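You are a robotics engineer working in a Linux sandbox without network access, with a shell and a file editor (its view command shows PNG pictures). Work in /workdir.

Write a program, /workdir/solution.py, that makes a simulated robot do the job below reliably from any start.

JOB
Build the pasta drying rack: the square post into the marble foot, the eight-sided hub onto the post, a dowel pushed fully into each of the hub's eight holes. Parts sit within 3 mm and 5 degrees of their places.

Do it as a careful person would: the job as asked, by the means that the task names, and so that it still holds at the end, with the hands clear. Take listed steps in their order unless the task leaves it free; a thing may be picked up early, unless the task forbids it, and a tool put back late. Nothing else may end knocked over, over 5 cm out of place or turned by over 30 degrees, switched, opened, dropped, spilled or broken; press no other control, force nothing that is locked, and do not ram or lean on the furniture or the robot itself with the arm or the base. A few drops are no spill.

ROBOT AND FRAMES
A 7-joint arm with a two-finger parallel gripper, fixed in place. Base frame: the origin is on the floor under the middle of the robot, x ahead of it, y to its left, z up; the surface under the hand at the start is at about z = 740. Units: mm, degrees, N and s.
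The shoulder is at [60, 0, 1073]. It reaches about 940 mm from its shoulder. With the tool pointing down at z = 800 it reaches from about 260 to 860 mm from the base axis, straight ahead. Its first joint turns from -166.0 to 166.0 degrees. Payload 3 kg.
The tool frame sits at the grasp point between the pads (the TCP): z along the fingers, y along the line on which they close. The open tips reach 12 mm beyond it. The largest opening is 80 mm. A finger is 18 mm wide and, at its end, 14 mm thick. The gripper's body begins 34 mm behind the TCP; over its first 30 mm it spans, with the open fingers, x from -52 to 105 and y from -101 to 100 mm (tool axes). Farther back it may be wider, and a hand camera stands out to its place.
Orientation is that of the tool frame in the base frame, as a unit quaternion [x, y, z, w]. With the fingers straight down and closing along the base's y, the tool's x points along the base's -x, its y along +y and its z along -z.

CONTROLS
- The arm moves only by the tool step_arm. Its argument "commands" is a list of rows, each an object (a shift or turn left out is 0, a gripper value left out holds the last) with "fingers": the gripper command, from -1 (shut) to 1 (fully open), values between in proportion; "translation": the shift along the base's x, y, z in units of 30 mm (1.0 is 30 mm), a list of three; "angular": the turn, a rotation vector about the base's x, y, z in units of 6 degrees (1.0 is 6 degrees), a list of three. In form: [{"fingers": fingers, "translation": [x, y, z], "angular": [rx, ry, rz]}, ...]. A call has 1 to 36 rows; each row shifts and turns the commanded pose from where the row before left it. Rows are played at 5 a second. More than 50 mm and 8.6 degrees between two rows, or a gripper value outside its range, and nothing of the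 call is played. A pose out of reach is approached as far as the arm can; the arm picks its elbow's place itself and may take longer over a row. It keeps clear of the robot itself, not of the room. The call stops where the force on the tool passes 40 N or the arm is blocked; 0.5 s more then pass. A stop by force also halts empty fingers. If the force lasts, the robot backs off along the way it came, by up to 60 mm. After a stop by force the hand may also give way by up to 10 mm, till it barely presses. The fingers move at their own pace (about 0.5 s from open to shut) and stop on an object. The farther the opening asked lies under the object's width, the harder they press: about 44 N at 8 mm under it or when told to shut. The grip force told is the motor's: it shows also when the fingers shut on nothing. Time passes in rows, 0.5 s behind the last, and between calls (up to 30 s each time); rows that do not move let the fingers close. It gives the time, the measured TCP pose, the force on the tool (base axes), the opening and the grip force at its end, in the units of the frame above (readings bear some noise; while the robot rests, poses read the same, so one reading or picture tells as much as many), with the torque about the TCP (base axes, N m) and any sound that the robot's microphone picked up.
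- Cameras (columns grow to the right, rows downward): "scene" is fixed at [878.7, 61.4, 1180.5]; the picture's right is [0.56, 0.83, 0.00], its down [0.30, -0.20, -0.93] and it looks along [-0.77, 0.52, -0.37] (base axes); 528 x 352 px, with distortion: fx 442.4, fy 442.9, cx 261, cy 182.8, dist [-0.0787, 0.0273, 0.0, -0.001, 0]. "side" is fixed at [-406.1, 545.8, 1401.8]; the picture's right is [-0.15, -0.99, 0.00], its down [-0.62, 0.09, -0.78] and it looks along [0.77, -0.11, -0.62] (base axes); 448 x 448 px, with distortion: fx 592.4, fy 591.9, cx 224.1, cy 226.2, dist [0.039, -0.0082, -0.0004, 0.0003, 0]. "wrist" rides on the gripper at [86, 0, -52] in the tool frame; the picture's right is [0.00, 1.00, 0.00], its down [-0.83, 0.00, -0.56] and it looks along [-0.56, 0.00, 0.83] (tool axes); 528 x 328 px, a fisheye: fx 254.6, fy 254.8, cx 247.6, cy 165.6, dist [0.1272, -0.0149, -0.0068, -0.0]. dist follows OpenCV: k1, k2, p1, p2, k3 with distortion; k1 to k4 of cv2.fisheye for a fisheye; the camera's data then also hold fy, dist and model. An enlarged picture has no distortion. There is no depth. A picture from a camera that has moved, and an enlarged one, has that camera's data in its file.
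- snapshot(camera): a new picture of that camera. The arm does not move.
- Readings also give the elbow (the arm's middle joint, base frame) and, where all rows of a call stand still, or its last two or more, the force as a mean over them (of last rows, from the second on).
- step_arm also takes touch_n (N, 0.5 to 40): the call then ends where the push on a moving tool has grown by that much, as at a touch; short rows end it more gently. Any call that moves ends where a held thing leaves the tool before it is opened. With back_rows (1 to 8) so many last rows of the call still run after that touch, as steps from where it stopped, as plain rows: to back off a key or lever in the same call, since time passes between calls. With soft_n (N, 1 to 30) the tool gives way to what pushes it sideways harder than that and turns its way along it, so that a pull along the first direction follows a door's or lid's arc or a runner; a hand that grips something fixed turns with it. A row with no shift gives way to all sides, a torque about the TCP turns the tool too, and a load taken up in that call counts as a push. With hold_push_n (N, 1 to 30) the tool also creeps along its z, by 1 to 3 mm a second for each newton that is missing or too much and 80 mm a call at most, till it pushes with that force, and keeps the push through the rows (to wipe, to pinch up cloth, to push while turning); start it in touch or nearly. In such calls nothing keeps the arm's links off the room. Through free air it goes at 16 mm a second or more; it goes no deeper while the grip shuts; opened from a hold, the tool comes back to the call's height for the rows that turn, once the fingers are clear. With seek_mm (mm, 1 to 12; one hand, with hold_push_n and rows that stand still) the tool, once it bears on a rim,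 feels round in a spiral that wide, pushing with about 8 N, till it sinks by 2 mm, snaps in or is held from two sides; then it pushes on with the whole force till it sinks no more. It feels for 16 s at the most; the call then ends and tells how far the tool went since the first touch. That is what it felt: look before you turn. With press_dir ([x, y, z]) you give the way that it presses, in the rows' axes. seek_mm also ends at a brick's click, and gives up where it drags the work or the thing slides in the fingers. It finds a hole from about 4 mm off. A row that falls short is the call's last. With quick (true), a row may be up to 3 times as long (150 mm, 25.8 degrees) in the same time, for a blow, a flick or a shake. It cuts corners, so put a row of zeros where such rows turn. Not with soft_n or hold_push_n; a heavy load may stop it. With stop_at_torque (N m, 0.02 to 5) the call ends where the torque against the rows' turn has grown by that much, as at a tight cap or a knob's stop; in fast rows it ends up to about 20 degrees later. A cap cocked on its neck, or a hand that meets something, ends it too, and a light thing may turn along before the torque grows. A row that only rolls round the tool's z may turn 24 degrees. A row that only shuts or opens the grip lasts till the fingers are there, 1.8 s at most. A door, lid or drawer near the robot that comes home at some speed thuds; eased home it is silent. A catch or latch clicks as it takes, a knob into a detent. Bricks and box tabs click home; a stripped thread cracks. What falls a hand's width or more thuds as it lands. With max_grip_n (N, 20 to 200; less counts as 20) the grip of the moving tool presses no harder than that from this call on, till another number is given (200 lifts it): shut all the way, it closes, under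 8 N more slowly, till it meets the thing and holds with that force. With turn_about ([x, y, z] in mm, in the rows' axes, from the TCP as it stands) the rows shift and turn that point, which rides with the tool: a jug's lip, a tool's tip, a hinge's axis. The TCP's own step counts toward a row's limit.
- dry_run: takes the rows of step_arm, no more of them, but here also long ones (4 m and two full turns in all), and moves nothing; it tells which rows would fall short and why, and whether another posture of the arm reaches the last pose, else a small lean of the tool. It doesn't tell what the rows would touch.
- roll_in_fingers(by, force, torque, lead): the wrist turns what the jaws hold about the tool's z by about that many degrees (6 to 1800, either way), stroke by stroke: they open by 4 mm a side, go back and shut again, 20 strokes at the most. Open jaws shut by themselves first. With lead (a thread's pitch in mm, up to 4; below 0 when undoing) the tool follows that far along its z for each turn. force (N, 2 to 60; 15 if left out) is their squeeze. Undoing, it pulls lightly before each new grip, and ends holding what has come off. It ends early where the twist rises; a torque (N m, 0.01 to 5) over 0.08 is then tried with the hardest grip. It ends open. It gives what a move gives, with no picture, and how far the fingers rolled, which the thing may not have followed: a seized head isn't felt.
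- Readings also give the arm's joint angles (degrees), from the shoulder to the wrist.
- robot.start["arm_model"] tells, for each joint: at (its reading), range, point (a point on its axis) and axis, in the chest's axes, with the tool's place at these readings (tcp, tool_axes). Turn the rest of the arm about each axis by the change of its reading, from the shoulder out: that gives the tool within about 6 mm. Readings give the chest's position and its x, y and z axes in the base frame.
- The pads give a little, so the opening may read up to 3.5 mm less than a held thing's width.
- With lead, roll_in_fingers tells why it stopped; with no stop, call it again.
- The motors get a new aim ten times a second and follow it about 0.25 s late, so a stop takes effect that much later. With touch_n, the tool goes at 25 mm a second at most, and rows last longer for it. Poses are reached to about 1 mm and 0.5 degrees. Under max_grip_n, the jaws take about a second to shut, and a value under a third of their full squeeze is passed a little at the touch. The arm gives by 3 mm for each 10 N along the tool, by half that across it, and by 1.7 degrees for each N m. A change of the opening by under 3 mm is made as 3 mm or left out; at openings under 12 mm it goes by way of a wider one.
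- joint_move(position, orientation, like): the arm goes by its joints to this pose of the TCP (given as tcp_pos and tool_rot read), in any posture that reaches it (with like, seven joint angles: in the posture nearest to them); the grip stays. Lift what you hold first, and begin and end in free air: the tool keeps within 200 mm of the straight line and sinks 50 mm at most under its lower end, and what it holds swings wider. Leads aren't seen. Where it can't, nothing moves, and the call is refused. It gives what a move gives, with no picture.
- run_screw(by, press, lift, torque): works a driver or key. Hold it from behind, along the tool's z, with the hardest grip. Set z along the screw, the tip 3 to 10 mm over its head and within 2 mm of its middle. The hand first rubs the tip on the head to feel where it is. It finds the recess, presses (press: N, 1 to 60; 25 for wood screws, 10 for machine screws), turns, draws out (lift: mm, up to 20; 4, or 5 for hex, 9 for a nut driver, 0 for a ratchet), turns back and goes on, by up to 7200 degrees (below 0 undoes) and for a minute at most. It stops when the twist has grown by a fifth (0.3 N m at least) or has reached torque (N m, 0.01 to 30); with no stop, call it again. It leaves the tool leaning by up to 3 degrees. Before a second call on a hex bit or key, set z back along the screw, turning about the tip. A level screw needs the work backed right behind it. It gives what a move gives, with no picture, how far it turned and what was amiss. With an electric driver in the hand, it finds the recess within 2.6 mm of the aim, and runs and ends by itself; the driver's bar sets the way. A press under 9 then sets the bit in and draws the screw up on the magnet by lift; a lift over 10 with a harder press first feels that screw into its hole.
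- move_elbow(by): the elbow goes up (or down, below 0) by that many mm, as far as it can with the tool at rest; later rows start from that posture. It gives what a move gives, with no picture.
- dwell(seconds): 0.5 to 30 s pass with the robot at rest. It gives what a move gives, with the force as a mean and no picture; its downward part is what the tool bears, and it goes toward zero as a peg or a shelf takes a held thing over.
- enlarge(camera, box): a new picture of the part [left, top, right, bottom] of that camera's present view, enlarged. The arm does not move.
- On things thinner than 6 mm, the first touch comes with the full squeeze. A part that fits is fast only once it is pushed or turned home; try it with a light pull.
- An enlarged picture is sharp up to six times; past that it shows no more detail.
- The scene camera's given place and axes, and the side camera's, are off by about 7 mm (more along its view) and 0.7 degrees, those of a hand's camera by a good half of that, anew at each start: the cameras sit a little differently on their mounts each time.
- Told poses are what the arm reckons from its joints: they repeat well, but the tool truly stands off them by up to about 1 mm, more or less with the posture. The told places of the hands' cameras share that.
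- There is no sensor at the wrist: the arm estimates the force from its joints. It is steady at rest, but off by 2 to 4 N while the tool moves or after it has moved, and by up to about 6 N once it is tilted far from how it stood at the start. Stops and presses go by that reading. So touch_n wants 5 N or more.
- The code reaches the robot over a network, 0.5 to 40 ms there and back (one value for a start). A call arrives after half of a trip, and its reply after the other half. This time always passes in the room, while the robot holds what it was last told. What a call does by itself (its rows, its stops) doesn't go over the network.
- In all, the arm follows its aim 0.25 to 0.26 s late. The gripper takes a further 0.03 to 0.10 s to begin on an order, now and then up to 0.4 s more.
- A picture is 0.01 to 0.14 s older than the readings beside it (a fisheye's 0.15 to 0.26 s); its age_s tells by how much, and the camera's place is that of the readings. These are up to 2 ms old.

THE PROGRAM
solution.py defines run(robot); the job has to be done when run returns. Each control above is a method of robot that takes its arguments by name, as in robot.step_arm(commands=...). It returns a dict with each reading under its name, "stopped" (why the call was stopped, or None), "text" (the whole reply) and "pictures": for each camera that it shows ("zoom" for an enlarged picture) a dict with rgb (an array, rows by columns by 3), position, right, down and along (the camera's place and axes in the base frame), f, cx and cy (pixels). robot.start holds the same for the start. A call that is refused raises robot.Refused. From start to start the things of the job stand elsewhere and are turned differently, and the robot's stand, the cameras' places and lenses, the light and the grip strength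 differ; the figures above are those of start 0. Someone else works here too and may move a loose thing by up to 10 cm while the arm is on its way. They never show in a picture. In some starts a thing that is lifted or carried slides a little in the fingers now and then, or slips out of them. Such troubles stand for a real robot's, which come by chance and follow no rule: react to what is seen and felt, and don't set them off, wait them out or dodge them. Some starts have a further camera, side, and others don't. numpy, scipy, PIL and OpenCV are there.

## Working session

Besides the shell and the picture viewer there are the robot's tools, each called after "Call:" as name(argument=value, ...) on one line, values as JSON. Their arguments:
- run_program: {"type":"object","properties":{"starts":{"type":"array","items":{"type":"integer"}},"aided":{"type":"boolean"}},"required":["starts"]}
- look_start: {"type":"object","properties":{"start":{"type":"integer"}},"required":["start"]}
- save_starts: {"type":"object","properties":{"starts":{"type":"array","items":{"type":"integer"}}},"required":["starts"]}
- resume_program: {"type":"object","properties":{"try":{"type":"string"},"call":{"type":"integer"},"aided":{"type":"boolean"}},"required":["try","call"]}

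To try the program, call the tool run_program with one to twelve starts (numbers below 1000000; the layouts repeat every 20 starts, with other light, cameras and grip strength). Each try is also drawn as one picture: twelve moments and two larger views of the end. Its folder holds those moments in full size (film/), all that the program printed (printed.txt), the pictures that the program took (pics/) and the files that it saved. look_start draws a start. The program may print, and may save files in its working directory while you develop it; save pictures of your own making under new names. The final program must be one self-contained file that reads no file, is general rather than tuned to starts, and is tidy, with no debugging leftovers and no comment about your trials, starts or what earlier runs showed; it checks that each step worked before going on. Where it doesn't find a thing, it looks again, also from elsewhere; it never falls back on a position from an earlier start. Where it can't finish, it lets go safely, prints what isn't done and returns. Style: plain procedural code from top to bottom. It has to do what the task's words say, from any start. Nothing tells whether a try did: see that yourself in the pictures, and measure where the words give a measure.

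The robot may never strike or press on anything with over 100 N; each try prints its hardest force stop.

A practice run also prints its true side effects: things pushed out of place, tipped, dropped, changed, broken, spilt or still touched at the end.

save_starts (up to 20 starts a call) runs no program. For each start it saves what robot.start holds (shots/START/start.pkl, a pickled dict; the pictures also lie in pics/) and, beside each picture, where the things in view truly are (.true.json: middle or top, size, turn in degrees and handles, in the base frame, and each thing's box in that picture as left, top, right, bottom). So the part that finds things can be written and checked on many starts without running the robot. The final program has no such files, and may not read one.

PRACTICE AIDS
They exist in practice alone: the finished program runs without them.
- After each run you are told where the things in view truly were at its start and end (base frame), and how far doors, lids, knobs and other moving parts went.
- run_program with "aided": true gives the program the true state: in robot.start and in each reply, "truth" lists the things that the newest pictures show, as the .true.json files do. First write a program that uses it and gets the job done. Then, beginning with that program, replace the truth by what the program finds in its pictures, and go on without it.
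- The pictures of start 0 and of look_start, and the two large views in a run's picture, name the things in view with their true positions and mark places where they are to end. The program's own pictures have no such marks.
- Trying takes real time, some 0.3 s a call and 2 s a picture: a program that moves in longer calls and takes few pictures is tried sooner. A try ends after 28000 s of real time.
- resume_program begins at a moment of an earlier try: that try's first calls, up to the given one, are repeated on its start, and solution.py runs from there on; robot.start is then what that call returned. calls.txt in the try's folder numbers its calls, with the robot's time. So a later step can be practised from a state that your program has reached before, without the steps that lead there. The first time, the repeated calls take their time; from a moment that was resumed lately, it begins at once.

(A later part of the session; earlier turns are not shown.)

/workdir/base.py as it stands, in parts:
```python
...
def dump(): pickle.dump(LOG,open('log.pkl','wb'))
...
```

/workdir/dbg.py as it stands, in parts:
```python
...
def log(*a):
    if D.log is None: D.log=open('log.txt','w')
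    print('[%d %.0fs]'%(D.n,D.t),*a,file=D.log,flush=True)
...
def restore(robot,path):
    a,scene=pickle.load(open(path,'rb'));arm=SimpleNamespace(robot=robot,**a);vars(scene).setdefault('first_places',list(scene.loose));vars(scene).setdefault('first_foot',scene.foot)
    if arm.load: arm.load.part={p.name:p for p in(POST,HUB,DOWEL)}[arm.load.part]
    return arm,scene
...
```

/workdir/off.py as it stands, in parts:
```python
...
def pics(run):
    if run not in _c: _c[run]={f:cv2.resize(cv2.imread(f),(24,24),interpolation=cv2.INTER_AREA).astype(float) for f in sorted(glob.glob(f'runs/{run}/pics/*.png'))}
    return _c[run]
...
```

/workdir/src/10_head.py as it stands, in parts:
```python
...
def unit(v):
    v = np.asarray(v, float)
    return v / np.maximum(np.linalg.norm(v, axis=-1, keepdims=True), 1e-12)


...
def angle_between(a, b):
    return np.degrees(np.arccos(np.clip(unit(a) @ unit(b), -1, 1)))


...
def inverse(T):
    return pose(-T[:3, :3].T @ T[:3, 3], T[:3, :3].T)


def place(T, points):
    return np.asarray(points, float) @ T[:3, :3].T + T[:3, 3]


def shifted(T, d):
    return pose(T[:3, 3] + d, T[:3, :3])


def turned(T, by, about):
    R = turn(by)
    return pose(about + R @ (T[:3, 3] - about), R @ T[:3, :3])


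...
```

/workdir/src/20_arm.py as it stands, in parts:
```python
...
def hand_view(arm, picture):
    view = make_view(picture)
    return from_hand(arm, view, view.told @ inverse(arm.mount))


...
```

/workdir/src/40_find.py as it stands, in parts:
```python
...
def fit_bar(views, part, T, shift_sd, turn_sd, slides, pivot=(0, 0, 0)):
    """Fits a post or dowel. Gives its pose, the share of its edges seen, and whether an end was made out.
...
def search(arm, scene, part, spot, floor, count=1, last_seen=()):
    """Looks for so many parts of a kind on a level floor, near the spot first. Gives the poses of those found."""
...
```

```bash
cd /workdir; cat src/70_dowels.py src/80_run.py; cat dbg.py; cat mk.sh lg.sh
```

```text
# ---------------------------------------------------------------- the dowels

# The ways to hold a dowel, the best first, as its pitch in the hand and the length from its tip to the pads.
# Those round 180 degrees turn the hand about; the last ones lean the wrist over the hub and so reach the far holes.
DOWEL_HOLDS = ((-8, 54), (0, 54), (188, 54), (8, 54), (180, 54), (14, 70), (173, 54), (20, 77), (26, 85))

# Holds farther back, for a dowel that has room for the fingers only there, and how far a dowel is pushed to make room.
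LONG_HOLDS = [(pitch, length) for length in (80, 106, 130, 150) for pitch in (180, 166)]
NUDGE = 28.0


def dowel_in_hand(pitch, length, depth=6.0):
    return bar_in_hand(pitch, DOWEL_LENGTH / 2 - length, depth)


def plan_insertion(arm, scene, hole, held, margin=2.0):
    """The best way to fill the hole from this hold, if its merit is finite.

    It tells the hand's roll about the dowel, the pose from which to look at the hub first, and the posture for that.
    """
    best = SimpleNamespace(merit=-np.inf)
    for roll, side in product((0, 12, -12, 24, -24), (58, -58)):
        near, home = (in_hole(scene.hub, hole, depth, roll) for depth in (-12, HOLE_DEPTH + 5))
        across, up = near[:3, :3] @ [75, side, 0], near[:3, 0] * 45
        near, home = near @ inverse(held), home @ inverse(held)
        look = pose(place(scene.hub, Z * HOLE_HEIGHT) + across, near[:3, :3])
        if (best.merit < 20 - 0.3 * abs(roll) and across[2] > 55
                and hand_clearance(home, DOWEL.opening, None, obstacles(scene), scene.table) > margin):
            joints, merit = best_posture(arm, scene, [look, shifted(near, up), near, home], DOWEL.opening)
            if merit - 0.3 * abs(roll) > best.merit:
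                best = SimpleNamespace(roll=roll, look=look, joints=joints, merit=merit - 0.3 * abs(roll))
    return best


def open_holes(scene):
    """The empty holes. Those that face the loose dowels come last, since their dowels will be in the hand's way."""
    return sorted((hole for hole in range(8) if hole not in scene.filled),
                  key=lambda hole: -min([apart(in_hole(scene.hub, hole), T) for T in scene.loose] + [np.inf]))


def worth_trying(scene, plan, leeway):
    """Whether a grip is untried, and not much farther than the dowel from the foot, where the room is free."""
    return (all(apart(plan.grip, T) > 10 for T in scene.tried)
            and apart(plan.grip, scene.foot) - apart(plan.bar, scene.foot) < leeway)


def plan_dowel_grip(arm, scene, dowel, hold, leeway):
    """The best grip that gives this hold on the dowel, or None."""
    beads, plans = obstacles(scene, dowel), []
    for sign, lean, depth in product((1, -1), (12, 8, 4, 0, -8), (6, 8, 10)):
        plan = bar_grip(arm, dowel, sign, lean, dowel_in_hand(*hold, depth))
        gap = hand_clearance(plan.grip, DOWEL.opening, None, beads, scene.table)
        if gap > 0.5 and worth_trying(scene, plan, leeway):
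            plans.append((3 * min(gap, 3) + 0.3 * lean - depth - 0.1 * apart(plan.grip, scene.foot), plan))
    for _, plan in sorted(plans, key=lambda item: -item[0]):
        if can_follow(arm, scene, DOWEL, plan):
            return plan
    return None


def plan_dowel(arm, scene, dowels, leeway):
    """The grip for the first of these dowels that can be taken, with the hole that it is meant for, or None."""
    for holds in (DOWEL_HOLDS, LONG_HOLDS):
        grips = {}
        for hole in open_holes(scene):
            merits = {hold: min(plan_insertion(arm, scene, hole, dowel_in_hand(*hold)).merit, 14) - rank
                      for rank, hold in enumerate(holds) if grips.get(hold, True)}
            for hold in sorted((hold for hold in merits if merits[hold] > -np.inf), key=lambda hold: -merits[hold]):
                grips[hold] = next(filter(None, (plan_dowel_grip(arm, scene, T, hold, leeway) for T in dowels)), None)
                if grips[hold]:
                    grips[hold].hole = hole
                    return grips[hold]
    return None


def plan_nudge(arm, scene, dowels, leeway):
    """The way to push one of these dowels lengthwise with shut fingers, to free its neighbour's end, or None."""
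    for lean, pitch, run_up, dowel, sign, side in product((0, 8, -8), (0, -14), (4, 12), dowels, (1, -1), (8, -8)):
        plan = bar_grip(arm, dowel, sign, lean, shifted(dowel_in_hand(pitch, -9 - run_up, 14), Y * side))
        plan.hole, plan.run_up, plan.along = None, run_up, sign * dowel[:3, 2]
        pushed = shifted(plan.grip, plan.along * (run_up + NUDGE))
        gap = hand_clearance(pushed, 0, None, obstacles(scene, dowel), scene.table)
        if gap > 2 and worth_trying(scene, plan, leeway) and can_follow(arm, scene, DOWEL, plan):
            return plan
    return None


def nudge(arm, plan, start):
    """Pushes a dowel lengthwise from the start pose. Gives the shift that the dowel has made."""
    move(arm, backed(start, HOVER), 12)
    set_fingers(arm, 0)
    steer(arm, [backed(start, HOVER - 3), backed(start, HOVER - 6)])
    if not glide(arm, arm.aim @ pose(Z * (HOVER - 6)), 4, touch_n=8):
        glide(arm, shifted(arm.aim, plan.along * (plan.run_up + NUDGE)), 3, touch_n=8)
    pushed = max(difference(start, arm.tcp)[0] @ plan.along - plan.run_up, 0)
    move(arm, shifted(backed(arm.aim, HOVER), -3 * plan.along), 10)
    return plan.along * pushed


def plan_next_dowel(arm, scene):
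    """Plans for the dowels that have left their places first, and for those that they crowd, then for the others.

    The farthest goes first, and none that lies under another.
    """
    def gap(T, others):
        return distance_to_segment(beads_of((DOWEL, S) for S in others)[:, :2], *ends(T, DOWEL_LENGTH)[:, :2]).min()

    dowels = sorted(scene.loose, key=lambda T: -distance_out(arm, T))
    strays = [T for T in dowels if all(ends_apart(T, first) > 8 for first in scene.first_places)]
    crowd = strays + [T for T in dowels if 9 < gap(T, strays) < 28]
    for group, leeway in product((crowd, [T for T in dowels if gap(T, strays) >= 28]), (30, DOWEL_LENGTH)):
        jammed = [T for T in group if gap(T, [S for S in dowels if S is not T]) < 28]
        plan = group and (plan_dowel(arm, scene, group, leeway) or plan_nudge(arm, scene, jammed, leeway))
        if plan:
            return plan
    raise Trouble("no dowel can be gripped so as to reach an empty hole")


def pick_dowel(arm, scene):
    """Picks up a dowel. Gives the hole that it is meant for."""
    for _ in range(8):
        plan = plan_next_dowel(arm, scene)
        dowel = close_in(arm, scene, DOWEL, plan)
        others = [T for T in scene.loose if T is not plan.bar]
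        scene.loose = others + [dowel]
        grip = dowel @ inverse(plan.bar) @ plan.grip
        if ends_apart(dowel, plan.bar) > 5:
            continue
        scene.tried.append(grip)
        if plan.hole is None:
            scene.loose[-1] = shifted(dowel, nudge(arm, plan, grip))
            continue
        grasp(arm, DOWEL, grip, plan.held)
        scene.loose, scene.tried = others, []
        move(arm, shifted(arm.aim, Z * 40), 8)
        rise(arm, scene)
        return plan.hole
    raise Trouble("the dowels don't lie as they seem to")


def look_at_held_dowel(arm):
    """Measures the held dowel. Seen from behind, its tip's distance is unsure, so a small slide counts only in part."""
    before = arm.load.held
    look_at_held_bar(arm)
    held = arm.load.held
    ray = unit(ends(held, DOWEL_LENGTH)[0] - arm.mount[:3, 3])
    slide = (inverse(held) - inverse(before))[2, 3]
    if ray @ held[:3, 2] < -0.8 and abs(slide) < 9:
        arm.load.held = shifted(held, 0.75 * slide * ray / (ray @ held[:3, 2]))


def push_in(arm, scene, hole, limit):
    """Pushes the held dowel along the hole bit by bit, till the rack pushes back. Tells whether it is in.

    The rack tips at little more than the limit (N), so the force is read at rest after each bit.
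    """
    def depth():
        return depth_in(scene.hub, hole, arm.tcp @ arm.load.held)

    out = in_hole(scene.hub, hole)[:3, 2]
    forces = [arm.force @ out]
    while len(forces) < 18 and depth() < HOLE_DEPTH + 14:
        stopped = glide(arm, shifted(arm.aim, -out * 3.0), 1.5)
        forces.append(arm.force @ out)
        free = np.median(forces[:-2] or forces[:1])
        if stopped or forces[-1] - free > 1.5 * limit or min(forces[-2:]) - free > limit:
            return depth() > HOLE_DEPTH - 4
    return False


def release_dowel(arm, scene, hole):
    up = (arm.tcp @ arm.load.held)[:3, 0]
    move(arm, shifted(arm.aim, in_hole(scene.hub, hole)[:3, 2]), 1)
    scene.filled[hole] = in_hole(np.eye(4), hole)
    set_fingers(arm, DOWEL.opening + 4)
    move(arm, shifted(arm.aim, up * 60), 12)


def insert_dowel(arm, scene, first_choice):
    """Pushes the held dowel into a hole. If it meets the rim, it aims a little higher, lower or aside."""
    for hole in sorted(open_holes(scene), key=lambda hole: hole != first_choice):
        plan = plan_insertion(arm, scene, hole, arm.load.held, -2.0)
        if plan.merit > -np.inf:
            break
    else:
        raise Trouble("no hole can be reached in this grip")

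    def hand_at(gap, offset):
        return in_hole(scene.hub, hole, -gap, plan.roll) @ pose(offset) @ inverse(arm.load.held)

    for offset in (X, 3 * X, 1.5 * (X + Y), 1.5 * (X - Y), -X):
        travel(arm, scene, plan.look, plan.joints)
        scene.hub = measure(arm, HUB, scene.hub, spokes(scene))
        move(arm, hand_at(12, 55 * X), 20)
        move(arm, hand_at(12, offset), 5, touch_n=8)
        look_at_held_dowel(arm)
        move(arm, hand_at(9, offset), 3)
        steer(arm, [hand_at(gap, offset) for gap in (6.5, 4, 2)], 1.25)
        if push_in(arm, scene, hole, 3.0):
            return release_dowel(arm, scene, hole)
        move(arm, hand_at(12, offset), 3)
        move(arm, hand_at(12, 55 * X), 15)
    raise Trouble("the dowel doesn't go into its hole")


def push_home(arm, scene, hole):
    """Takes hold of a dowel that isn't fully in its hole, lines it up and pushes it again."""
    dowel = scene.hub @ scene.filled[hole]
    lined_up = in_hole(scene.hub, hole, depth_in(scene.hub, hole, dowel))
    set_fingers(arm, DOWEL.opening + 4)
    for hold in DOWEL_HOLDS:
        held = dowel_in_hand(*hold, 2.0)
        grip = dowel @ inverse(held)
        path = [shifted(grip, Z * 65), grip, in_hole(scene.hub, hole, HOLE_DEPTH + 5) @ inverse(held)]
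        joints, merit = best_posture(arm, scene, path, arm.opening, but=dowel)
        if merit > 0:
            travel(arm, scene, path[0], joints)
            grasp(arm, DOWEL, grip, held)
            glide(arm, turned(arm.aim, unit(np.cross(dowel[:3, 2], lined_up[:3, 2]))
                              * angle_between(dowel[:3, 2], lined_up[:3, 2]), mouth_of(scene.hub, hole)), 2)
            push_in(arm, scene, hole, 3.5)
            return release_dowel(arm, scene, hole)


def fit_spoke(views, hub, hole):
    """Like fit_bar, for a dowel in this hole. The less of it is in, the more it droops."""
    mouth, home, fits = mouth_of(hub, hole), in_hole(hub, hole), []
    for droop in (2.5, 5, 8, 11):
        drooping = turned(home, -home[:3, 1] * droop, mouth)
        swings = [turned(drooping, Z * angle, mouth) for angle in np.arange(-3, 3.1, 0.5)]
        T = best_shift(views[0], spoke_edges, swings, np.zeros((1, 3)), 1.0)
        fits.append(fit_bar(views, SPOKE, T, (1, 1, 3), (1, 1, 0.01), (-2, 20), place(inverse(T), mouth)))
        if fits[-1][1] > 0.8:
            break
    return max(fits, key=lambda result: result[1])


def inspect_rack(arm, scene):
    """Looks down on the rack from two places, and notes which holes have a dowel and how it sits."""
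    looks = []
    for _ in lookouts(arm, scene, scene.hub[:3, 3], scene.hub[2, 3]):
        hub = locate(screened(view_of(arm, HUB, scene.hub, 20), beads_of(spokes(scene))), HUB, scene.hub, 12)
        if hub is not None:
            scene.hub = hub
            looks.append([screened(view_of(arm, DOWEL, in_hole(hub, k), 25), beads_at(HUB, hub)) for k in range(8)])
        if len(looks) == 2:
            break
    else:
        raise Trouble("the rack can't be seen from above")
    for hole, views in enumerate(zip(*looks)):
        views = [view for view in views
                 if view is not None and len(expected_edges(view, spoke_edges, in_hole(scene.hub, hole))[0]) > 50]
        if views:
            T, quality, end_seen = fit_spoke(views, scene.hub, hole)
            if quality < 0.4:
                scene.filled.pop(hole, None)
            elif quality > 0.62 and end_seen:
                scene.filled[hole] = inverse(scene.hub) @ T


def short_holes(scene):
    """The holes whose dowels aren't fully in."""
    return [hole for hole, T in scene.filled.items() if depth_in(np.eye(4), hole, T) < HOLE_DEPTH - 2.0]


# ---------------------------------------------------------------- the job

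def first_guess(robot):
    """Where the work is likely to be: where the room's camera looks."""
    camera = robot.start["pictures"]["scene"]
    eye, along = np.array(camera["position"]), np.array(camera["along"])
    return eye + along * np.clip((TABLE + 120 - eye[2]) / min(along[2], -0.1), 300, 1500)


def survey(arm, scene):
    """Finds where the parts are and how far the rack is built."""
    spot = first_guess(arm.robot) if scene.foot is None else scene.foot[:3, 3]
    holds = arm.load.part if arm.load else None
    if scene.hub_on:
        found = search(arm, scene, HUB, spot, scene.table + HUB_ON_POST, 1, [scene.hub])
        if found:
            was = azimuth(scene.hub[:3, 0])
            scene.hub = upright(found[0][:3, 3], was + wrap(azimuth(found[0][:3, 0]) - was, 45))
            scene.foot = upright(np.r_[scene.hub[:2, 3], scene.table], azimuth(scene.hub[:3, 0]))
            inspect_rack(arm, scene)
        else:
            scene.hub, scene.hub_on, scene.filled = find(arm, scene, HUB, spot), False, {}
    if scene.post_stands and not scene.hub_on:
        found = search(arm, scene, STAND, spot, scene.table, 1, [scene.foot])
        if found:
            scene.foot = found[0]
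        else:
            scene.post, scene.post_stands = find(arm, scene, POST, spot), False
    if scene.post_stands:
        scene.post = in_socket(scene.foot)
    elif arm.calibrated and not holds:
        # A fallen post may hide the foot, which is measured again anyway before it gets the post.
        scene.foot = (search(arm, scene, FOOT, spot, scene.table, 1, [scene.foot]) + [scene.foot])[0]
    else:
        scene.foot = find(arm, scene, FOOT, spot, scene.foot)
        if not arm.calibrated:
            calibrate(arm, scene)
            scene.first_foot = scene.foot
    spot = scene.foot[:3, 3]
    if not scene.post_stands and holds is not POST:
        scene.post = find(arm, scene, POST, spot, scene.post)
    if not scene.hub_on and holds is not HUB:
        scene.hub = find(arm, scene, HUB, spot, scene.hub)
    if len(scene.filled) < 8 and not holds:
        scene.loose = search(arm, scene, DOWEL, spot, scene.table, 8 - len(scene.filled), scene.loose)
        scene.first_places = scene.first_places or list(scene.loose)


def build(arm, scene):
    """Goes on with the job from where it stands."""
    if not scene.post_stands:
        if not arm.load:
            pick_post(arm, scene)
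        stand_post(arm, scene)
    if not scene.hub_on:
        if not arm.load:
            pick_hub(arm, scene)
        mount_hub(arm, scene)
    while len(scene.filled) < 8:
        if not arm.load and not scene.loose:
            raise Trouble("a dowel is missing")
        insert_dowel(arm, scene, None if arm.load else pick_dowel(arm, scene))
    for pushes_left in (2, 1, 0):
        inspect_rack(arm, scene)
        if len(scene.filled) < 8:
            raise Trouble("a dowel is out of its hole")
        if not short_holes(scene) or not pushes_left:
            return
        for hole in short_holes(scene):
            push_home(arm, scene, hole)


def let_go(arm, scene):
    """Lays down what the hand holds and takes the hand clear."""
    try:
        if arm.load:
            put_back(arm, scene)
        rise(arm, scene)
    except Trouble as trouble:
        print(f"Couldn't get clear: {trouble}.")


def run(robot):
    arm = connect(robot)
    scene = SimpleNamespace(table=TABLE, foot=None, post=None, hub=None, loose=[], first_foot=None, first_places=[],
                            filled={}, tried=[], post_stands=False, hub_on=False)
    setbacks = [0] * 11
    while max(setbacks) < 6:
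        try:
            survey(arm, scene)
            build(arm, scene)
            break
        except Trouble as trouble:
            print(f"Trouble: {trouble}.")
        setbacks[scene.post_stands + scene.hub_on + len(scene.filled)] += 1
        if arm.load:
            arm.load.failures += 1
            if arm.load.failures > 2:
                let_go(arm, scene)
    let_go(arm, scene)

    undone = [text for text, left in (
        ("the post isn't in the foot", not scene.post_stands), ("the hub isn't on the post", not scene.hub_on),
        (f"no dowel in {8 - len(scene.filled)} of the holes", len(scene.filled) < 8),
        (f"{len(short_holes(scene))} of the dowels may not be fully in", short_holes(scene))) if left]
    print("Not done: " + "; ".join(undone) + "." if undone else "The rack is built.")

# ======== DEBUG HARNESS (not part of the final program)
import pickle, os, time, traceback, functools
np.set_printoptions(precision=2,suppress=True,linewidth=200)
D=SimpleNamespace(all={},n=0,pic=0,t=0,last=None,truth=[],arm=None,scene=None,log=None,draw=True,text='',witness=False,dir='')
def log(*a):
    if D.log is None: D.log=open('log.txt','w')
    print('[%d %.0fs]'%(D.n,D.t),*a,file=D.log,flush=True)
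def draw(view,items,name):
    im=view.rgb.astype(np.uint8)[...,::-1].copy()
    for model,T in items:
        for u in expected_edges(view,model,T)[1]: cv2.circle(im,tuple(np.round(u*8).astype(int)),8,(0,255,0),-1,cv2.LINE_AA,3)
    D.pic+=1;cv2.imwrite(D.dir+'d%03d_%s.jpg'%(D.pic,name),im);return 'd%03d'%D.pic
def show(T): return 'None' if T is None else '%s z%s x%.1f'%(T[:3,3].round(1),T[:3,2].round(3).tolist(),azimuth(T[:3,0]))
class Proxy:
    def __init__(s,r): s.r=r;s.start=r.start;s.start0=r.start;s.Refused=r.Refused
    def __getattr__(s,name):
        def call(**k):
            rep=getattr(s.r,name)(**k);D.n+=1;D.t=rep.get('t',D.t);D.text=rep.get('text','')
            if rep.get('truth'):
                D.truth=rep['truth'];D.all.update({tuple(t['centre']):t for t in D.truth})
            if rep.get('stopped'): log('   STOPPED',name,{a:b for a,b in k.items() if a!='commands'},rep['stopped'],'F',rep.get('wrist_force'),'tcp',rep.get('tcp_pos'))
            for l in D.text.split('\n'):
                if 'sound' in l.lower() or 'heard' in l.lower(): log('   ',l)
            if name=='joint_move': log('   jump',np.round(k['position']),'like',np.round(k['like']),'got',np.round(rep['joint angles']))
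            return rep
        return call
def true_near(p):
    if not D.truth: return ''
    t=min(D.truth,key=lambda t:np.linalg.norm(np.array(t['centre'])-p));return 'TRUE %s %s yaw %s tilt %s'%(t['name'][-5:],t['centre'],t.get('yaw'),t.get('tilt'))
def save_state(name):
    a={k:v for k,v in vars(D.arm).items() if k!='robot'}
    if a['load']: a['load']=SimpleNamespace(**{**vars(a['load']),'part':a['load'].part.name})
    pickle.dump((a,D.scene),open('state_%04d_%s.pkl'%(D.n,name),'wb'))
def wrap_fn(name,after=None,before=None):
    f=globals()[name]
    @functools.wraps(f)
    def g(*a,**k):
        if before: before(*a,**k)
        r=f(*a,**k)
        if after: after(r,*a,**k)
        return r
    globals()[name]=g
def drawn(tag):
    views,model,T,q=D.last
    return 'q %.2f '%q+(' '.join(draw(v,[(model,T)],tag) for v in views) if D.draw else '')
def install():
    def a_fit(r,views,model,*a,**k): D.last=(views,model,r[0],r[1])
    wrap_fn('fit',a_fit)
    wrap_fn('locate',lambda r,view,part,guess,slack:view is not None and log('  locate',part.name,show(r),'' if r is None else 'moved %s'%(r-guess)[:3,3].round(1),drawn(part.name[:4]),true_near(D.last[2][:3,3])))
    wrap_fn('close_in',lambda r,arm,scene,part,plan:log('  close_in',show(r),'moved',(r-plan.bar)[:3,3].round(1),drawn('close'),true_near(r[:3,3])),
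            lambda arm,scene,part,plan:log('  plan grip',show(plan.grip),'held',show(plan.held),'q',plan.joints.round(),'merit %.0f'%plan.merit))
    def b_load(arm,T,q):
        h=inverse(arm.tcp)@T;o=arm.load.held;L={'post':120,'dowel':-80,'hub':0}[arm.load.part.name]
        log('  in hand',arm.load.part.name,'tip',place(h,Z*L).round(2),'change',(place(h,Z*L)-place(o,Z*L)).round(2),'turn',difference(o,h)[1].round(2),'op',arm.opening,drawn('held'),*(('roll %.0f'%arm.load.roll,show(T),true_near(T[:3,3])) if L==120 else ()))
    wrap_fn('update_load',None,b_load)
    wrap_fn('grasp',lambda r,arm,part,grip,held:log('  grasped',part.name,'miss',*difference(grip,arm.tcp),'op',arm.opening,'F',arm.force,'q',arm.joints.round()))
    wrap_fn('pull_nearer',lambda r,arm,scene:log('  PULLED to',show(scene.foot),'r %.0f'%distance_out(arm,scene.foot),'F',arm.force),lambda arm,scene:log('  pull from',show(scene.foot),'r %.0f'%distance_out(arm,scene.foot)))
    wrap_fn('nudge',lambda r,arm,plan,start:log('  NUDGED',r,'start',show(start)))
    wrap_fn('solve_mount',lambda r,*a:log('  mount',r[0][:3,3],rotvec(r[0][:3,:3]),'foot',show(r[1]),'misfit %.2f'%r[2],true_near(r[1][:3,3])))
    wrap_fn('seat',lambda r,arm,*a:log('  seat',r,'left %.1f'%(arm.tcp@arm.load.held-a[0])[2,3],'F',arm.force))
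    wrap_fn('press_down',lambda r,arm,*a,**k:log('  pressed',round(a[0],1),a[1],show(arm.tcp@arm.load.held),arm.force))
    wrap_fn('look_at_post_top',lambda r,arm,scene,*a:log('  post top',ends(scene.post,240)[0],show(scene.post),drawn('top'),true_near(scene.post[:3,3])))
    wrap_fn('pick_hub',lambda r,arm,scene:log('  collar',[float(round(collar_score(D.last[0][0],arm.tcp@arm.load.held@upright((0,0,0),y)),2)) for y in(0,45)],draw(D.last[0][0],[(collar_edges,arm.tcp@arm.load.held)],'collar')))
    def a_move(r,arm,T,*a,**k):
        if getattr(D,'push',None) is not None:
            out,hub,hole=D.push;D.trace.append('%.0f:%.1f'%(depth_in(hub,hole,arm.tcp@arm.load.held),arm.force@out-D.f0))
    wrap_fn('glide',a_move)
    def b_push(arm,scene,hole,limit):
        H=in_hole(scene.hub,hole,0);D.push=(H[:3,2],scene.hub,hole);D.trace=[];D.f0=arm.force@H[:3,2];D.tip=place(inverse(H)@arm.tcp@arm.load.held,-Z*80)+Z*80
    def a_push(r,arm,scene,hole,limit):
        D.push=None;log('  PUSH hole',hole,'dir %.0f'%wrap(azimuth(in_hole(scene.hub,hole)[:3,2])-azimuth(-toward_robot(arm,scene.hub))),'len %.0f pitch %.0f roll %.0f'%(80+inverse(arm.load.held)[2,3],np.degrees(np.arctan2(arm.load.held[2,2],arm.load.held[0,2])),np.degrees(np.arcsin(arm.tcp[2,1]))),'from',D.tip.round(1),'f0 %.1f'%D.f0,' '.join(D.trace),'->',r,'q',arm.joints.round())
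    wrap_fn('push_in',a_push,b_push)
    def a_spoke(r,views,hub,hole):
        D.last=(views,spoke_edges,r[0],r[1]);log('   spoke',hole,'depth %.1f droop %.1f end %d'%(depth_in(hub,hole,r[0]),-np.degrees(r[0][2,2]),r[2]),drawn('spoke'),true_near(r[0][:3,3]))
    wrap_fn('fit_spoke',a_spoke)
    wrap_fn('inspect_rack',lambda r,arm,scene:log('  holes',{h:float(round(depth_in(np.eye(4),h,T),1)) for h,T in scene.filled.items()}))
    def a_flb(r,view,part,*a): D.last=([view],part.edges,r[0],r[1]*(1 if r[2] else -1))
    wrap_fn('fit_lying_bar',a_flb)
    def a_fb(r,views,part,*a,**k): D.last=(views,part.edges,r[0],r[1]*(1 if r[2] else -1))
    wrap_fn('fit_bar',a_fb)
    for name in('survey','pick_post','stand_post','pick_hub','mount_hub','pick_dowel','insert_dowel','inspect_rack','push_home','let_go'):
        def b(arm,scene,*a,name=name):
            D.arm,D.scene=arm,scene;log('==',name,*a,'cpu %.0f'%time.process_time());save_state(name)
        wrap_fn(name,None,b)
    def init(self,*a): Exception.__init__(self,*a);log('!! TROUBLE',*a,[f.name for f in traceback.extract_stack()[-9:-1] if f.name!='g'],drawn('trouble') if D.last else '')
    Trouble.__init__=init
def install_drops(robot):
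    if not os.path.exists('/workdir/drops.txt'): return
    cfg=eval(open('/workdir/drops.txt').read());g=np.random.default_rng(int(robot.start0['pictures']['wrist']['rgb'].astype(int).sum())+cfg.get('seed',0));left=dict(cfg['max'])
    def a_grasp(r,arm,part,*a):
        if left.get(part.name,0)>0 and g.random()<cfg[part.name] and arm.tcp[2,3]<900:
            left[part.name]-=1;arm.load.drop_at=arm.tcp[2,3]+g.uniform(*cfg['h'])
    wrap_fn('grasp',a_grasp)
    real=globals()['glide']
    def glide(arm,T,step=30.0,**k):
        h=getattr(arm.load,'drop_at',1e9)
        if T[2,3]<h: return real(arm,T,step,**k)
        P=blend(arm.aim,T,np.clip((h-arm.aim[2,3])/max(T[2,3]-arm.aim[2,3],1),0,1));real(arm,P,step,**k)
        d=unit(T[:3,3]-P[:3,3])*8+np.r_[g.normal(0,cfg.get('kick',5),2),0];name=arm.load.part.name
        if name=='hub' and cfg.get('tip'): real(arm,turned(P,heading(g.uniform(0,360))*g.uniform(*cfg['tip']),P[:3,3]),10)
        log('  TEST DROP',name,'at',P[:3,3].round())
        arm.robot.step_arm(commands=[{'translation':(d/30).tolist()},{'translation':(d/30).tolist(),'fingers':(arm.load.part.width+8)/40-1},{'translation':(d/30).tolist()},{'translation':(d/30).tolist()}])
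        note(arm,arm.robot.step_arm(commands=[{'fingers':-1},{},{}]))
    globals()['glide']=glide
    def a_survey(r,arm,scene):
        log('  loose',[(T[:3,3].round().tolist(),round(azimuth(T[:3,2]))%180) for T in scene.loose])
        log('  true ',sorted((t['centre'],(t.get('yaw',0)+90)%180,t.get('tilt')) for t in D.all.values() if 'dowel'==t['name'] and t['centre'][2]<900))
    wrap_fn('survey',a_survey,lambda *a:D.all.clear())
def restore(robot,path):
    a,scene=pickle.load(open(path,'rb'));arm=SimpleNamespace(robot=robot,**a);vars(scene).setdefault('first_places',list(scene.loose));vars(scene).setdefault('first_foot',scene.foot)
    if arm.load: arm.load.part={p.name:p for p in(POST,HUB,DOWEL)}[arm.load.part]
    return arm,scene
real_run=run
def run(robot):
    install();robot=Proxy(robot);install_drops(robot)
    path=open('/workdir/resume.txt').read().strip() if os.path.exists('/workdir/resume.txt') else ''
    if path:
        arm,scene=restore(robot,'/workdir/runs/'+path);D.n=int(path.split('state_')[1][:4])
        if 'EXPERIMENT' in globals(): return EXPERIMENT(arm,scene)
        g=globals();skip=['survey' not in path];real_survey=g['survey'];real_ns=SimpleNamespace
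        g['connect']=lambda robot:arm
        def first_survey(a,s):
            if D.__dict__.setdefault('fresh',True): D.fresh=False;vars(s).update(vars(scene))
            if skip[0]: skip[0]=False
            else: real_survey(a,s)
        g['survey']=first_survey
    real_run(robot)
#!/bin/bash
cat src/[1-8]*.py dbg.py "$@" > solution.py; python3 -m py_compile solution.py
#!/bin/bash
# lg.sh run from to
grep -v "locate dowel\|WITNESS" runs/$1/log.txt | awk -v a=${2:-0} -v b=${3:-99999} '{n=substr($1,2)+0; if(n>=a&&n<=b)print}' | sed 's/stopped in row \([0-9]*\): the force on the tool changed by as much as was asked; the commanded pose now lies on the row.s line, as far along as the tool got/row \1 touch/; s/np.float64//g; s/; the commanded pose is now the measured one//; s/.<module>., .run., .run., //' | cut -c1-${W:-210}
```

```bash
cd /workdir; cat lib.py off.py mont.py ed.py; ls runs | tail -30
```

```text
import glob
exec(''.join(open(f).read() for f in sorted(glob.glob('/workdir/src/[1-8]*.py')))+open('/workdir/dbg.py').read())
D.dir='tmp/o/'
from lib import *
import json,glob
_c={}
def pics(run):
    if run not in _c: _c[run]={f:cv2.resize(cv2.imread(f),(24,24),interpolation=cv2.INTER_AREA).astype(float) for f in sorted(glob.glob(f'runs/{run}/pics/*.png'))}
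    return _c[run]
def getview(run,n,arm,load=False):
    d=cv2.resize(cv2.imread(glob.glob(f'runs/{run}/d{n:03d}_*.jpg')[0]),(24,24),interpolation=cv2.INTER_AREA).astype(float)
    f=min(pics(run),key=lambda f:abs(pics(run)[f]-d).mean())
    p=json.load(open(f[:-4]+'.json'));p['rgb']=cv2.imread(f)[...,::-1]
    return hand_view(arm,p)
def picview(run,name,arm):
    f=f'runs/{run}/pics/{name}.png';p=json.load(open(f[:-4]+'.json'));p['rgb']=cv2.imread(f)[...,::-1]
    return hand_view(arm,p)
import sys,cv2,numpy as np
out,cols=sys.argv[1],int(sys.argv[2]); fs=sys.argv[3:]
import os
sc=float(os.environ.get('SC',1))
ims=[cv2.imread(f) for f in fs]
ims=[cv2.resize(i,None,fx=sc,fy=sc,interpolation=cv2.INTER_AREA) for i in ims]
H=max(i.shape[0] for i in ims);W=max(i.shape[1] for i in ims)
M=np.zeros((H*((len(ims)+cols-1)//cols),W*cols,3),np.uint8)
for k,im in enumerate(ims):
    cv2.putText(im,os.path.basename(fs[k])[:-4],(3,14),0,0.5,(0,0,255),1)
    M[k//cols*H:k//cols*H+im.shape[0],k%cols*W:k%cols*W+im.shape[1]]=im
cv2.imwrite(out,M)
def sub(path,a,b):
    path='/workdir/'+path;s=open(path).read(); assert s.count(a)==1,(path,a,s.count(a)); open(path,'w').write(s.replace(a,b))
028_start31
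028_start33
028_start34
028_start35
028_start36
028_start37
028_start38
029_start31
030_start40
030_start41
030_start42
030_start43
030_start44
030_start45
030_start46
030_start47
030_start48
030_start49
031_start49
032_start49
032_start50
032_start51
032_start52
032_start53
032_start54
032_start55
032_start56
032_start57
032_start58
032_start59
```

```bash
cd /workdir; W=220 ./lg.sh 032_start54 360 400; SC=0.7 python3 mont.py tmp/m.jpg 4 runs/032_start54/d11[5-8]_*.jpg runs/032_start54/d12[7-9]_*.jpg runs/032_start54/d130_*.jpg
```

```text
[364 500s]   close_in [426.9 426.3 757. ] z[-0.803, 0.595, 0.001] x-32.2 moved [-1.7  0.7 -0.5] q 0.95 d112 d113 
[369 508s]   grasped dowel miss [ 0.06  0.28 -0.25] [ 0.04 -0.23 -0.  ] op 10.9 F [-0.52  0.07 -0.02] q [  48.   34.    3.  124.   19.   19. -110.]
[372 514s] == insert_dowel 4 cpu 18
[373 518s]    jump [ 239.  594. 1140.] like [ 75.   7.   0. 101.  -6.  66.  37.] got [ 72.   7.   3. 101.  -7.  66.  37.]
[376 521s]   locate hub [305.8 636.1 957.3] z[-0.007, 0.021, 1.0] x40.2 moved [ 0.7 -0.5  0.2] q 0.88 d114 
[380 527s]   in hand dowel tip [-53.15  -0.67   9.57] change [ 0.27 -0.67 -3.51] turn [ 0.01 -3.78  0.07] op 10.9 q 0.95 d115 d116
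[382 527s]   in hand dowel tip [-67.84  -1.92  15.87] change [-14.69  -1.25   6.3 ] turn [0.09 2.02 0.47] op 10.9 q 0.89 d117 d118
[394 544s]   PUSH hole 4 dir 151 len 69 pitch -6 roll -1 from [0.3 0.1 2.4] f0 1.8 1:-2.3 4:-1.0 7:-1.4 9:-0.6 12:-1.9 16:-1.4 17:2.0 20:5.3 -> True q [ 69.  12.   6. 114.  -7.  50.  38.]
[396 547s]     heard: thud
[397 550s] == pick_dowel cpu 19
[397 550s]   plan grip [386.9 413.3 763.3] z[-0.066, 0.135, -0.989] x-35.9 held [25.7  0.   2.4] z[0.99, 0.0, -0.139] x-180.0 q [  45.   10.    6.  149.   22.   18. -114.] merit 19
[400 556s]    jump [ 342.  344. 1140.] like [ 48. -22.  -0. 133.   9.  67. -99.] got [ 48. -22.  -0. 133.   8.  66. -99.]
```

View /workdir/tmp/m.jpg

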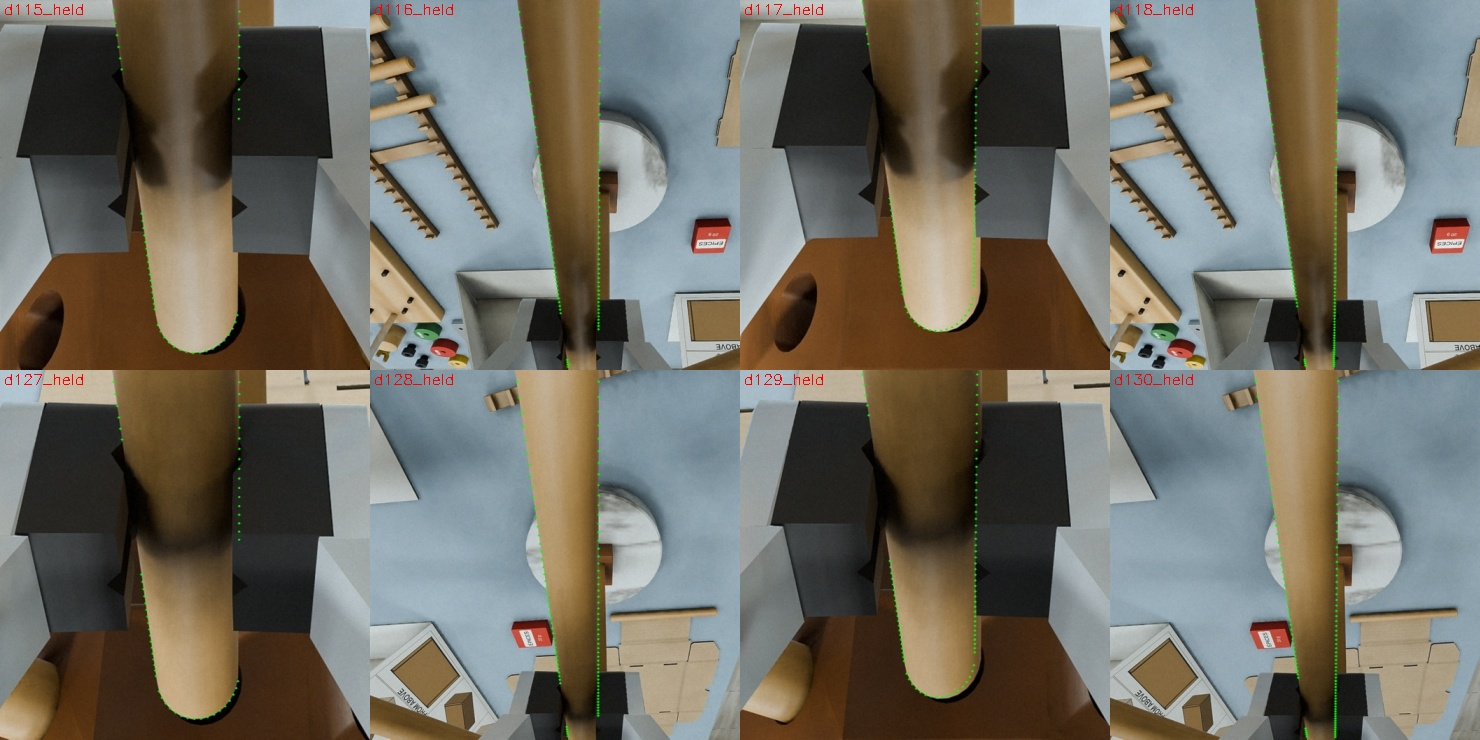

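```bash
cd /workdir; ls runs/032_start54/pics | sed -n '1,6p;150,170p'; ls runs/032_start54/pics | wc -l; sed -n '372,384p' runs/032_start54/calls.txt | cut -c1-200; du -sh runs; df -h . | tail -1
```

```text
000_scene.json
000_scene.png
000_side.json
000_side.png
000_wrist.json
000_wrist.png
106_zoom.png
107_zoom.json
107_zoom.png
108_zoom.json
108_zoom.png
109_zoom.json
109_zoom.png
110_zoom.json
110_zoom.png
111_zoom.json
111_zoom.png
112_zoom.json
112_zoom.png
113_zoom.json
113_zoom.png
114_zoom.json
114_zoom.png
115_zoom.json
115_zoom.png
120_wrist.json
120_wrist.png
870
372 514.0 s step_arm
373 517.9 s joint_move
374 519.6 s step_arm
375 521.4 s step_arm
376 521.4 s enlarge
377 523.8 s step_arm
378 526.9 s step_arm
379 527.0 s enlarge
380 527.0 s enlarge
381 527.1 s enlarge
382 527.2 s enlarge
383 529.4 s step_arm
384 531.0 s step_arm
14G	runs
/dev/vda        252G   16G   66G  19% /
```

```bash
cd /workdir; cat > t30.py <<'EOF'
# dataset of held-dowel picture pairs
from off import *
import re,sys
out=[]
for run in sorted(glob.glob('runs/03[02]_*')):
    run=run[5:]
    lines=open(f'runs/{run}/log.txt').read().split('\n')
    state=None
    for l in lines:
        m=re.match(r'\[(\d+) \d+s\] == insert_dowel',l)
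        if m: state='runs/%s/state_%04d_insert_dowel.pkl'%(run,int(m[1]))
        m=re.search(r'in hand dowel.*q ([\d.]+) d(\d+) d(\d+)',l)
        if m and state:
            fs=[]
            for n in (int(m[2]),int(m[3])):
                d=cv2.resize(cv2.imread(glob.glob(f'runs/{run}/d{n:03d}_*.jpg')[0]),(24,24),interpolation=cv2.INTER_AREA).astype(float)
                fs.append(min(pics(run),key=lambda f:abs(pics(run)[f]-d).mean()))
            out.append((run,state,fs,l))
    print(run,len(out),flush=True)
pickle.dump(out,open('tmp/held.pkl','wb'))
EOF
time python3 t30.py | tail -3
```

```text
032_start57 154
032_start58 163
032_start59 171
real	0m29.319s
user	0m25.898s
sys	0m2.223s
```

```bash
cd /workdir; cat > t31.py <<'EOF'
from off import *
import sys
data=pickle.load(open('tmp/held.pkl','rb'))
def load(item):
    run,state,fs,l=item
    arm,scene=restore(None,state)
    views=[]
    for f in fs:
        p=json.load(open(f[:-4]+'.json'));p['rgb']=cv2.imread(f)[...,::-1]
        v=hand_view(arm,p);v.beads=v.beads[:0];views.append(v)
    arm.tcp=views[0].tcp
    return arm,views
def old(arm,views):
    part=arm.load.part
    for _ in range(3):
        before, gripped = arm.tcp @ arm.load.held, Z * inverse(arm.load.held)[2, 3]
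        fits = []
        for swing in (0, 3, -3, 6, -6, 10, -10):
            T = turned(before, arm.tcp[:3, 1] * swing, place(before, gripped))
            fits.append(fit_bar(views, part, T, (4, 0.5, 4), (0.5, 4, part.turn_sd[2]), (-15, 15), gripped))
            if fits[-1][1] > 0.88:
                break
        T, quality, _ = max(fits, key=lambda result: result[1] + 0.05 * result[2])
        arm.load.held=inverse(arm.tcp)@T
        if angle_between(before[:3, 2], T[:3, 2]) < 2.5:
            break
    return quality
exec(open('tmp/variants.py').read())
if __name__=='__main__':
    names=sys.argv[1].split(',');step=int(sys.argv[2]);off=int(sys.argv[3])
    g=np.random.default_rng(1);res={n:[] for n in names};tm={n:0 for n in names}
    sel=[d for k,d in enumerate(data) if k%step==off or ('start54' in d[0] and off==0)]
    for item in sel:
        arm,views=load(item);h0=arm.load.held
        tip0=place(h0,-Z*80);ray=unit(tip0-(arm.mount@arm.mount_error)[:3,3])
        perts=[(0,0)]+[(g.uniform(-7,7),g.uniform(-2,2)) for _ in range(3)]
        for n in names:
            tips=[]
            for sw,dz in perts:
                arm.load.held=shifted(turned(h0,Y*sw,place(h0,Z*inverse(h0)[2,3])),Z*dz)
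                t=time.time();q=globals()[n](arm,views);tm[n]+=time.time()-t
                d=place(arm.load.held,-Z*80)-tip0
                tips.append([d@ray,d[1],d@unit(np.cross(ray,Y)),q])
            tips=np.array(tips);res[n].append(tips)
            if np.ptp(tips[:,0])>5 or np.ptp(tips[:,1])>0.7 or np.ptp(tips[:,2])>1 or abs(tips[:,0]).max()>7: print(n,item[0],item[1][-22:-17],tips.round(1).tolist(),flush=True)
    for n in names:
        r=np.array(res[n]);print(n,'along sd %.2f max %.1f; y sd %.2f; spread along %.2f y %.2f perp %.2f; q %.2f; t %.2f'%(r[...,0].std(),abs(r[...,0]).max(),r[...,1].std(),*np.ptp(r[...,:3],axis=1).mean(0),r[...,3].mean(),tm[n]/r[...,0].size))
EOF
echo > tmp/variants.py; time python3 t31.py old 4 0
```

```text
old 030_start44 _0235 [[-2.3, 0.3, -0.3, 1.0], [10.1, 0.3, 3.6, 1.0], [-2.4, 0.3, -0.3, 1.0], [10.1, 0.3, 3.6, 1.0]]
old 030_start45 _0277 [[-0.4, -0.6, -0.3, 1.0], [-6.4, -0.8, -0.5, 1.0], [-0.4, -0.6, -0.3, 1.0], [-0.6, -0.6, -0.3, 1.0]]
old 032_start50 _0199 [[-2.0, 0.5, 0.3, 0.9], [10.5, 0.5, 4.7, 0.9], [8.6, 0.5, 4.5, 0.9], [-2.0, 0.5, 0.3, 0.9]]
old 032_start52 _0199 [[-1.1, -0.4, -0.4, 1.0], [-1.1, -0.4, -0.4, 1.0], [-1.1, -0.4, -0.4, 1.0], [11.8, -0.4, 3.9, 0.9]]
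old 032_start54 _0372 [[13.6, -1.9, 3.6, 0.9], [14.4, -1.9, 3.7, 0.9], [14.7, -2.0, 3.7, 0.9], [14.2, -1.9, 3.7, 0.9]]
old 032_start56 _0193 [[-1.3, 0.8, 0.7, 1.0], [6.1, 0.8, 3.5, 1.0], [-1.3, 0.8, 0.7, 1.0], [-1.2, 0.8, 0.7, 1.0]]
old along sd 3.01 max 14.7; y sd 0.61; spread along 1.43 y 0.03 perp 0.34; q 0.95; t 0.19
real	0m40.189s
user	0m39.168s
sys	0m1.029s
```

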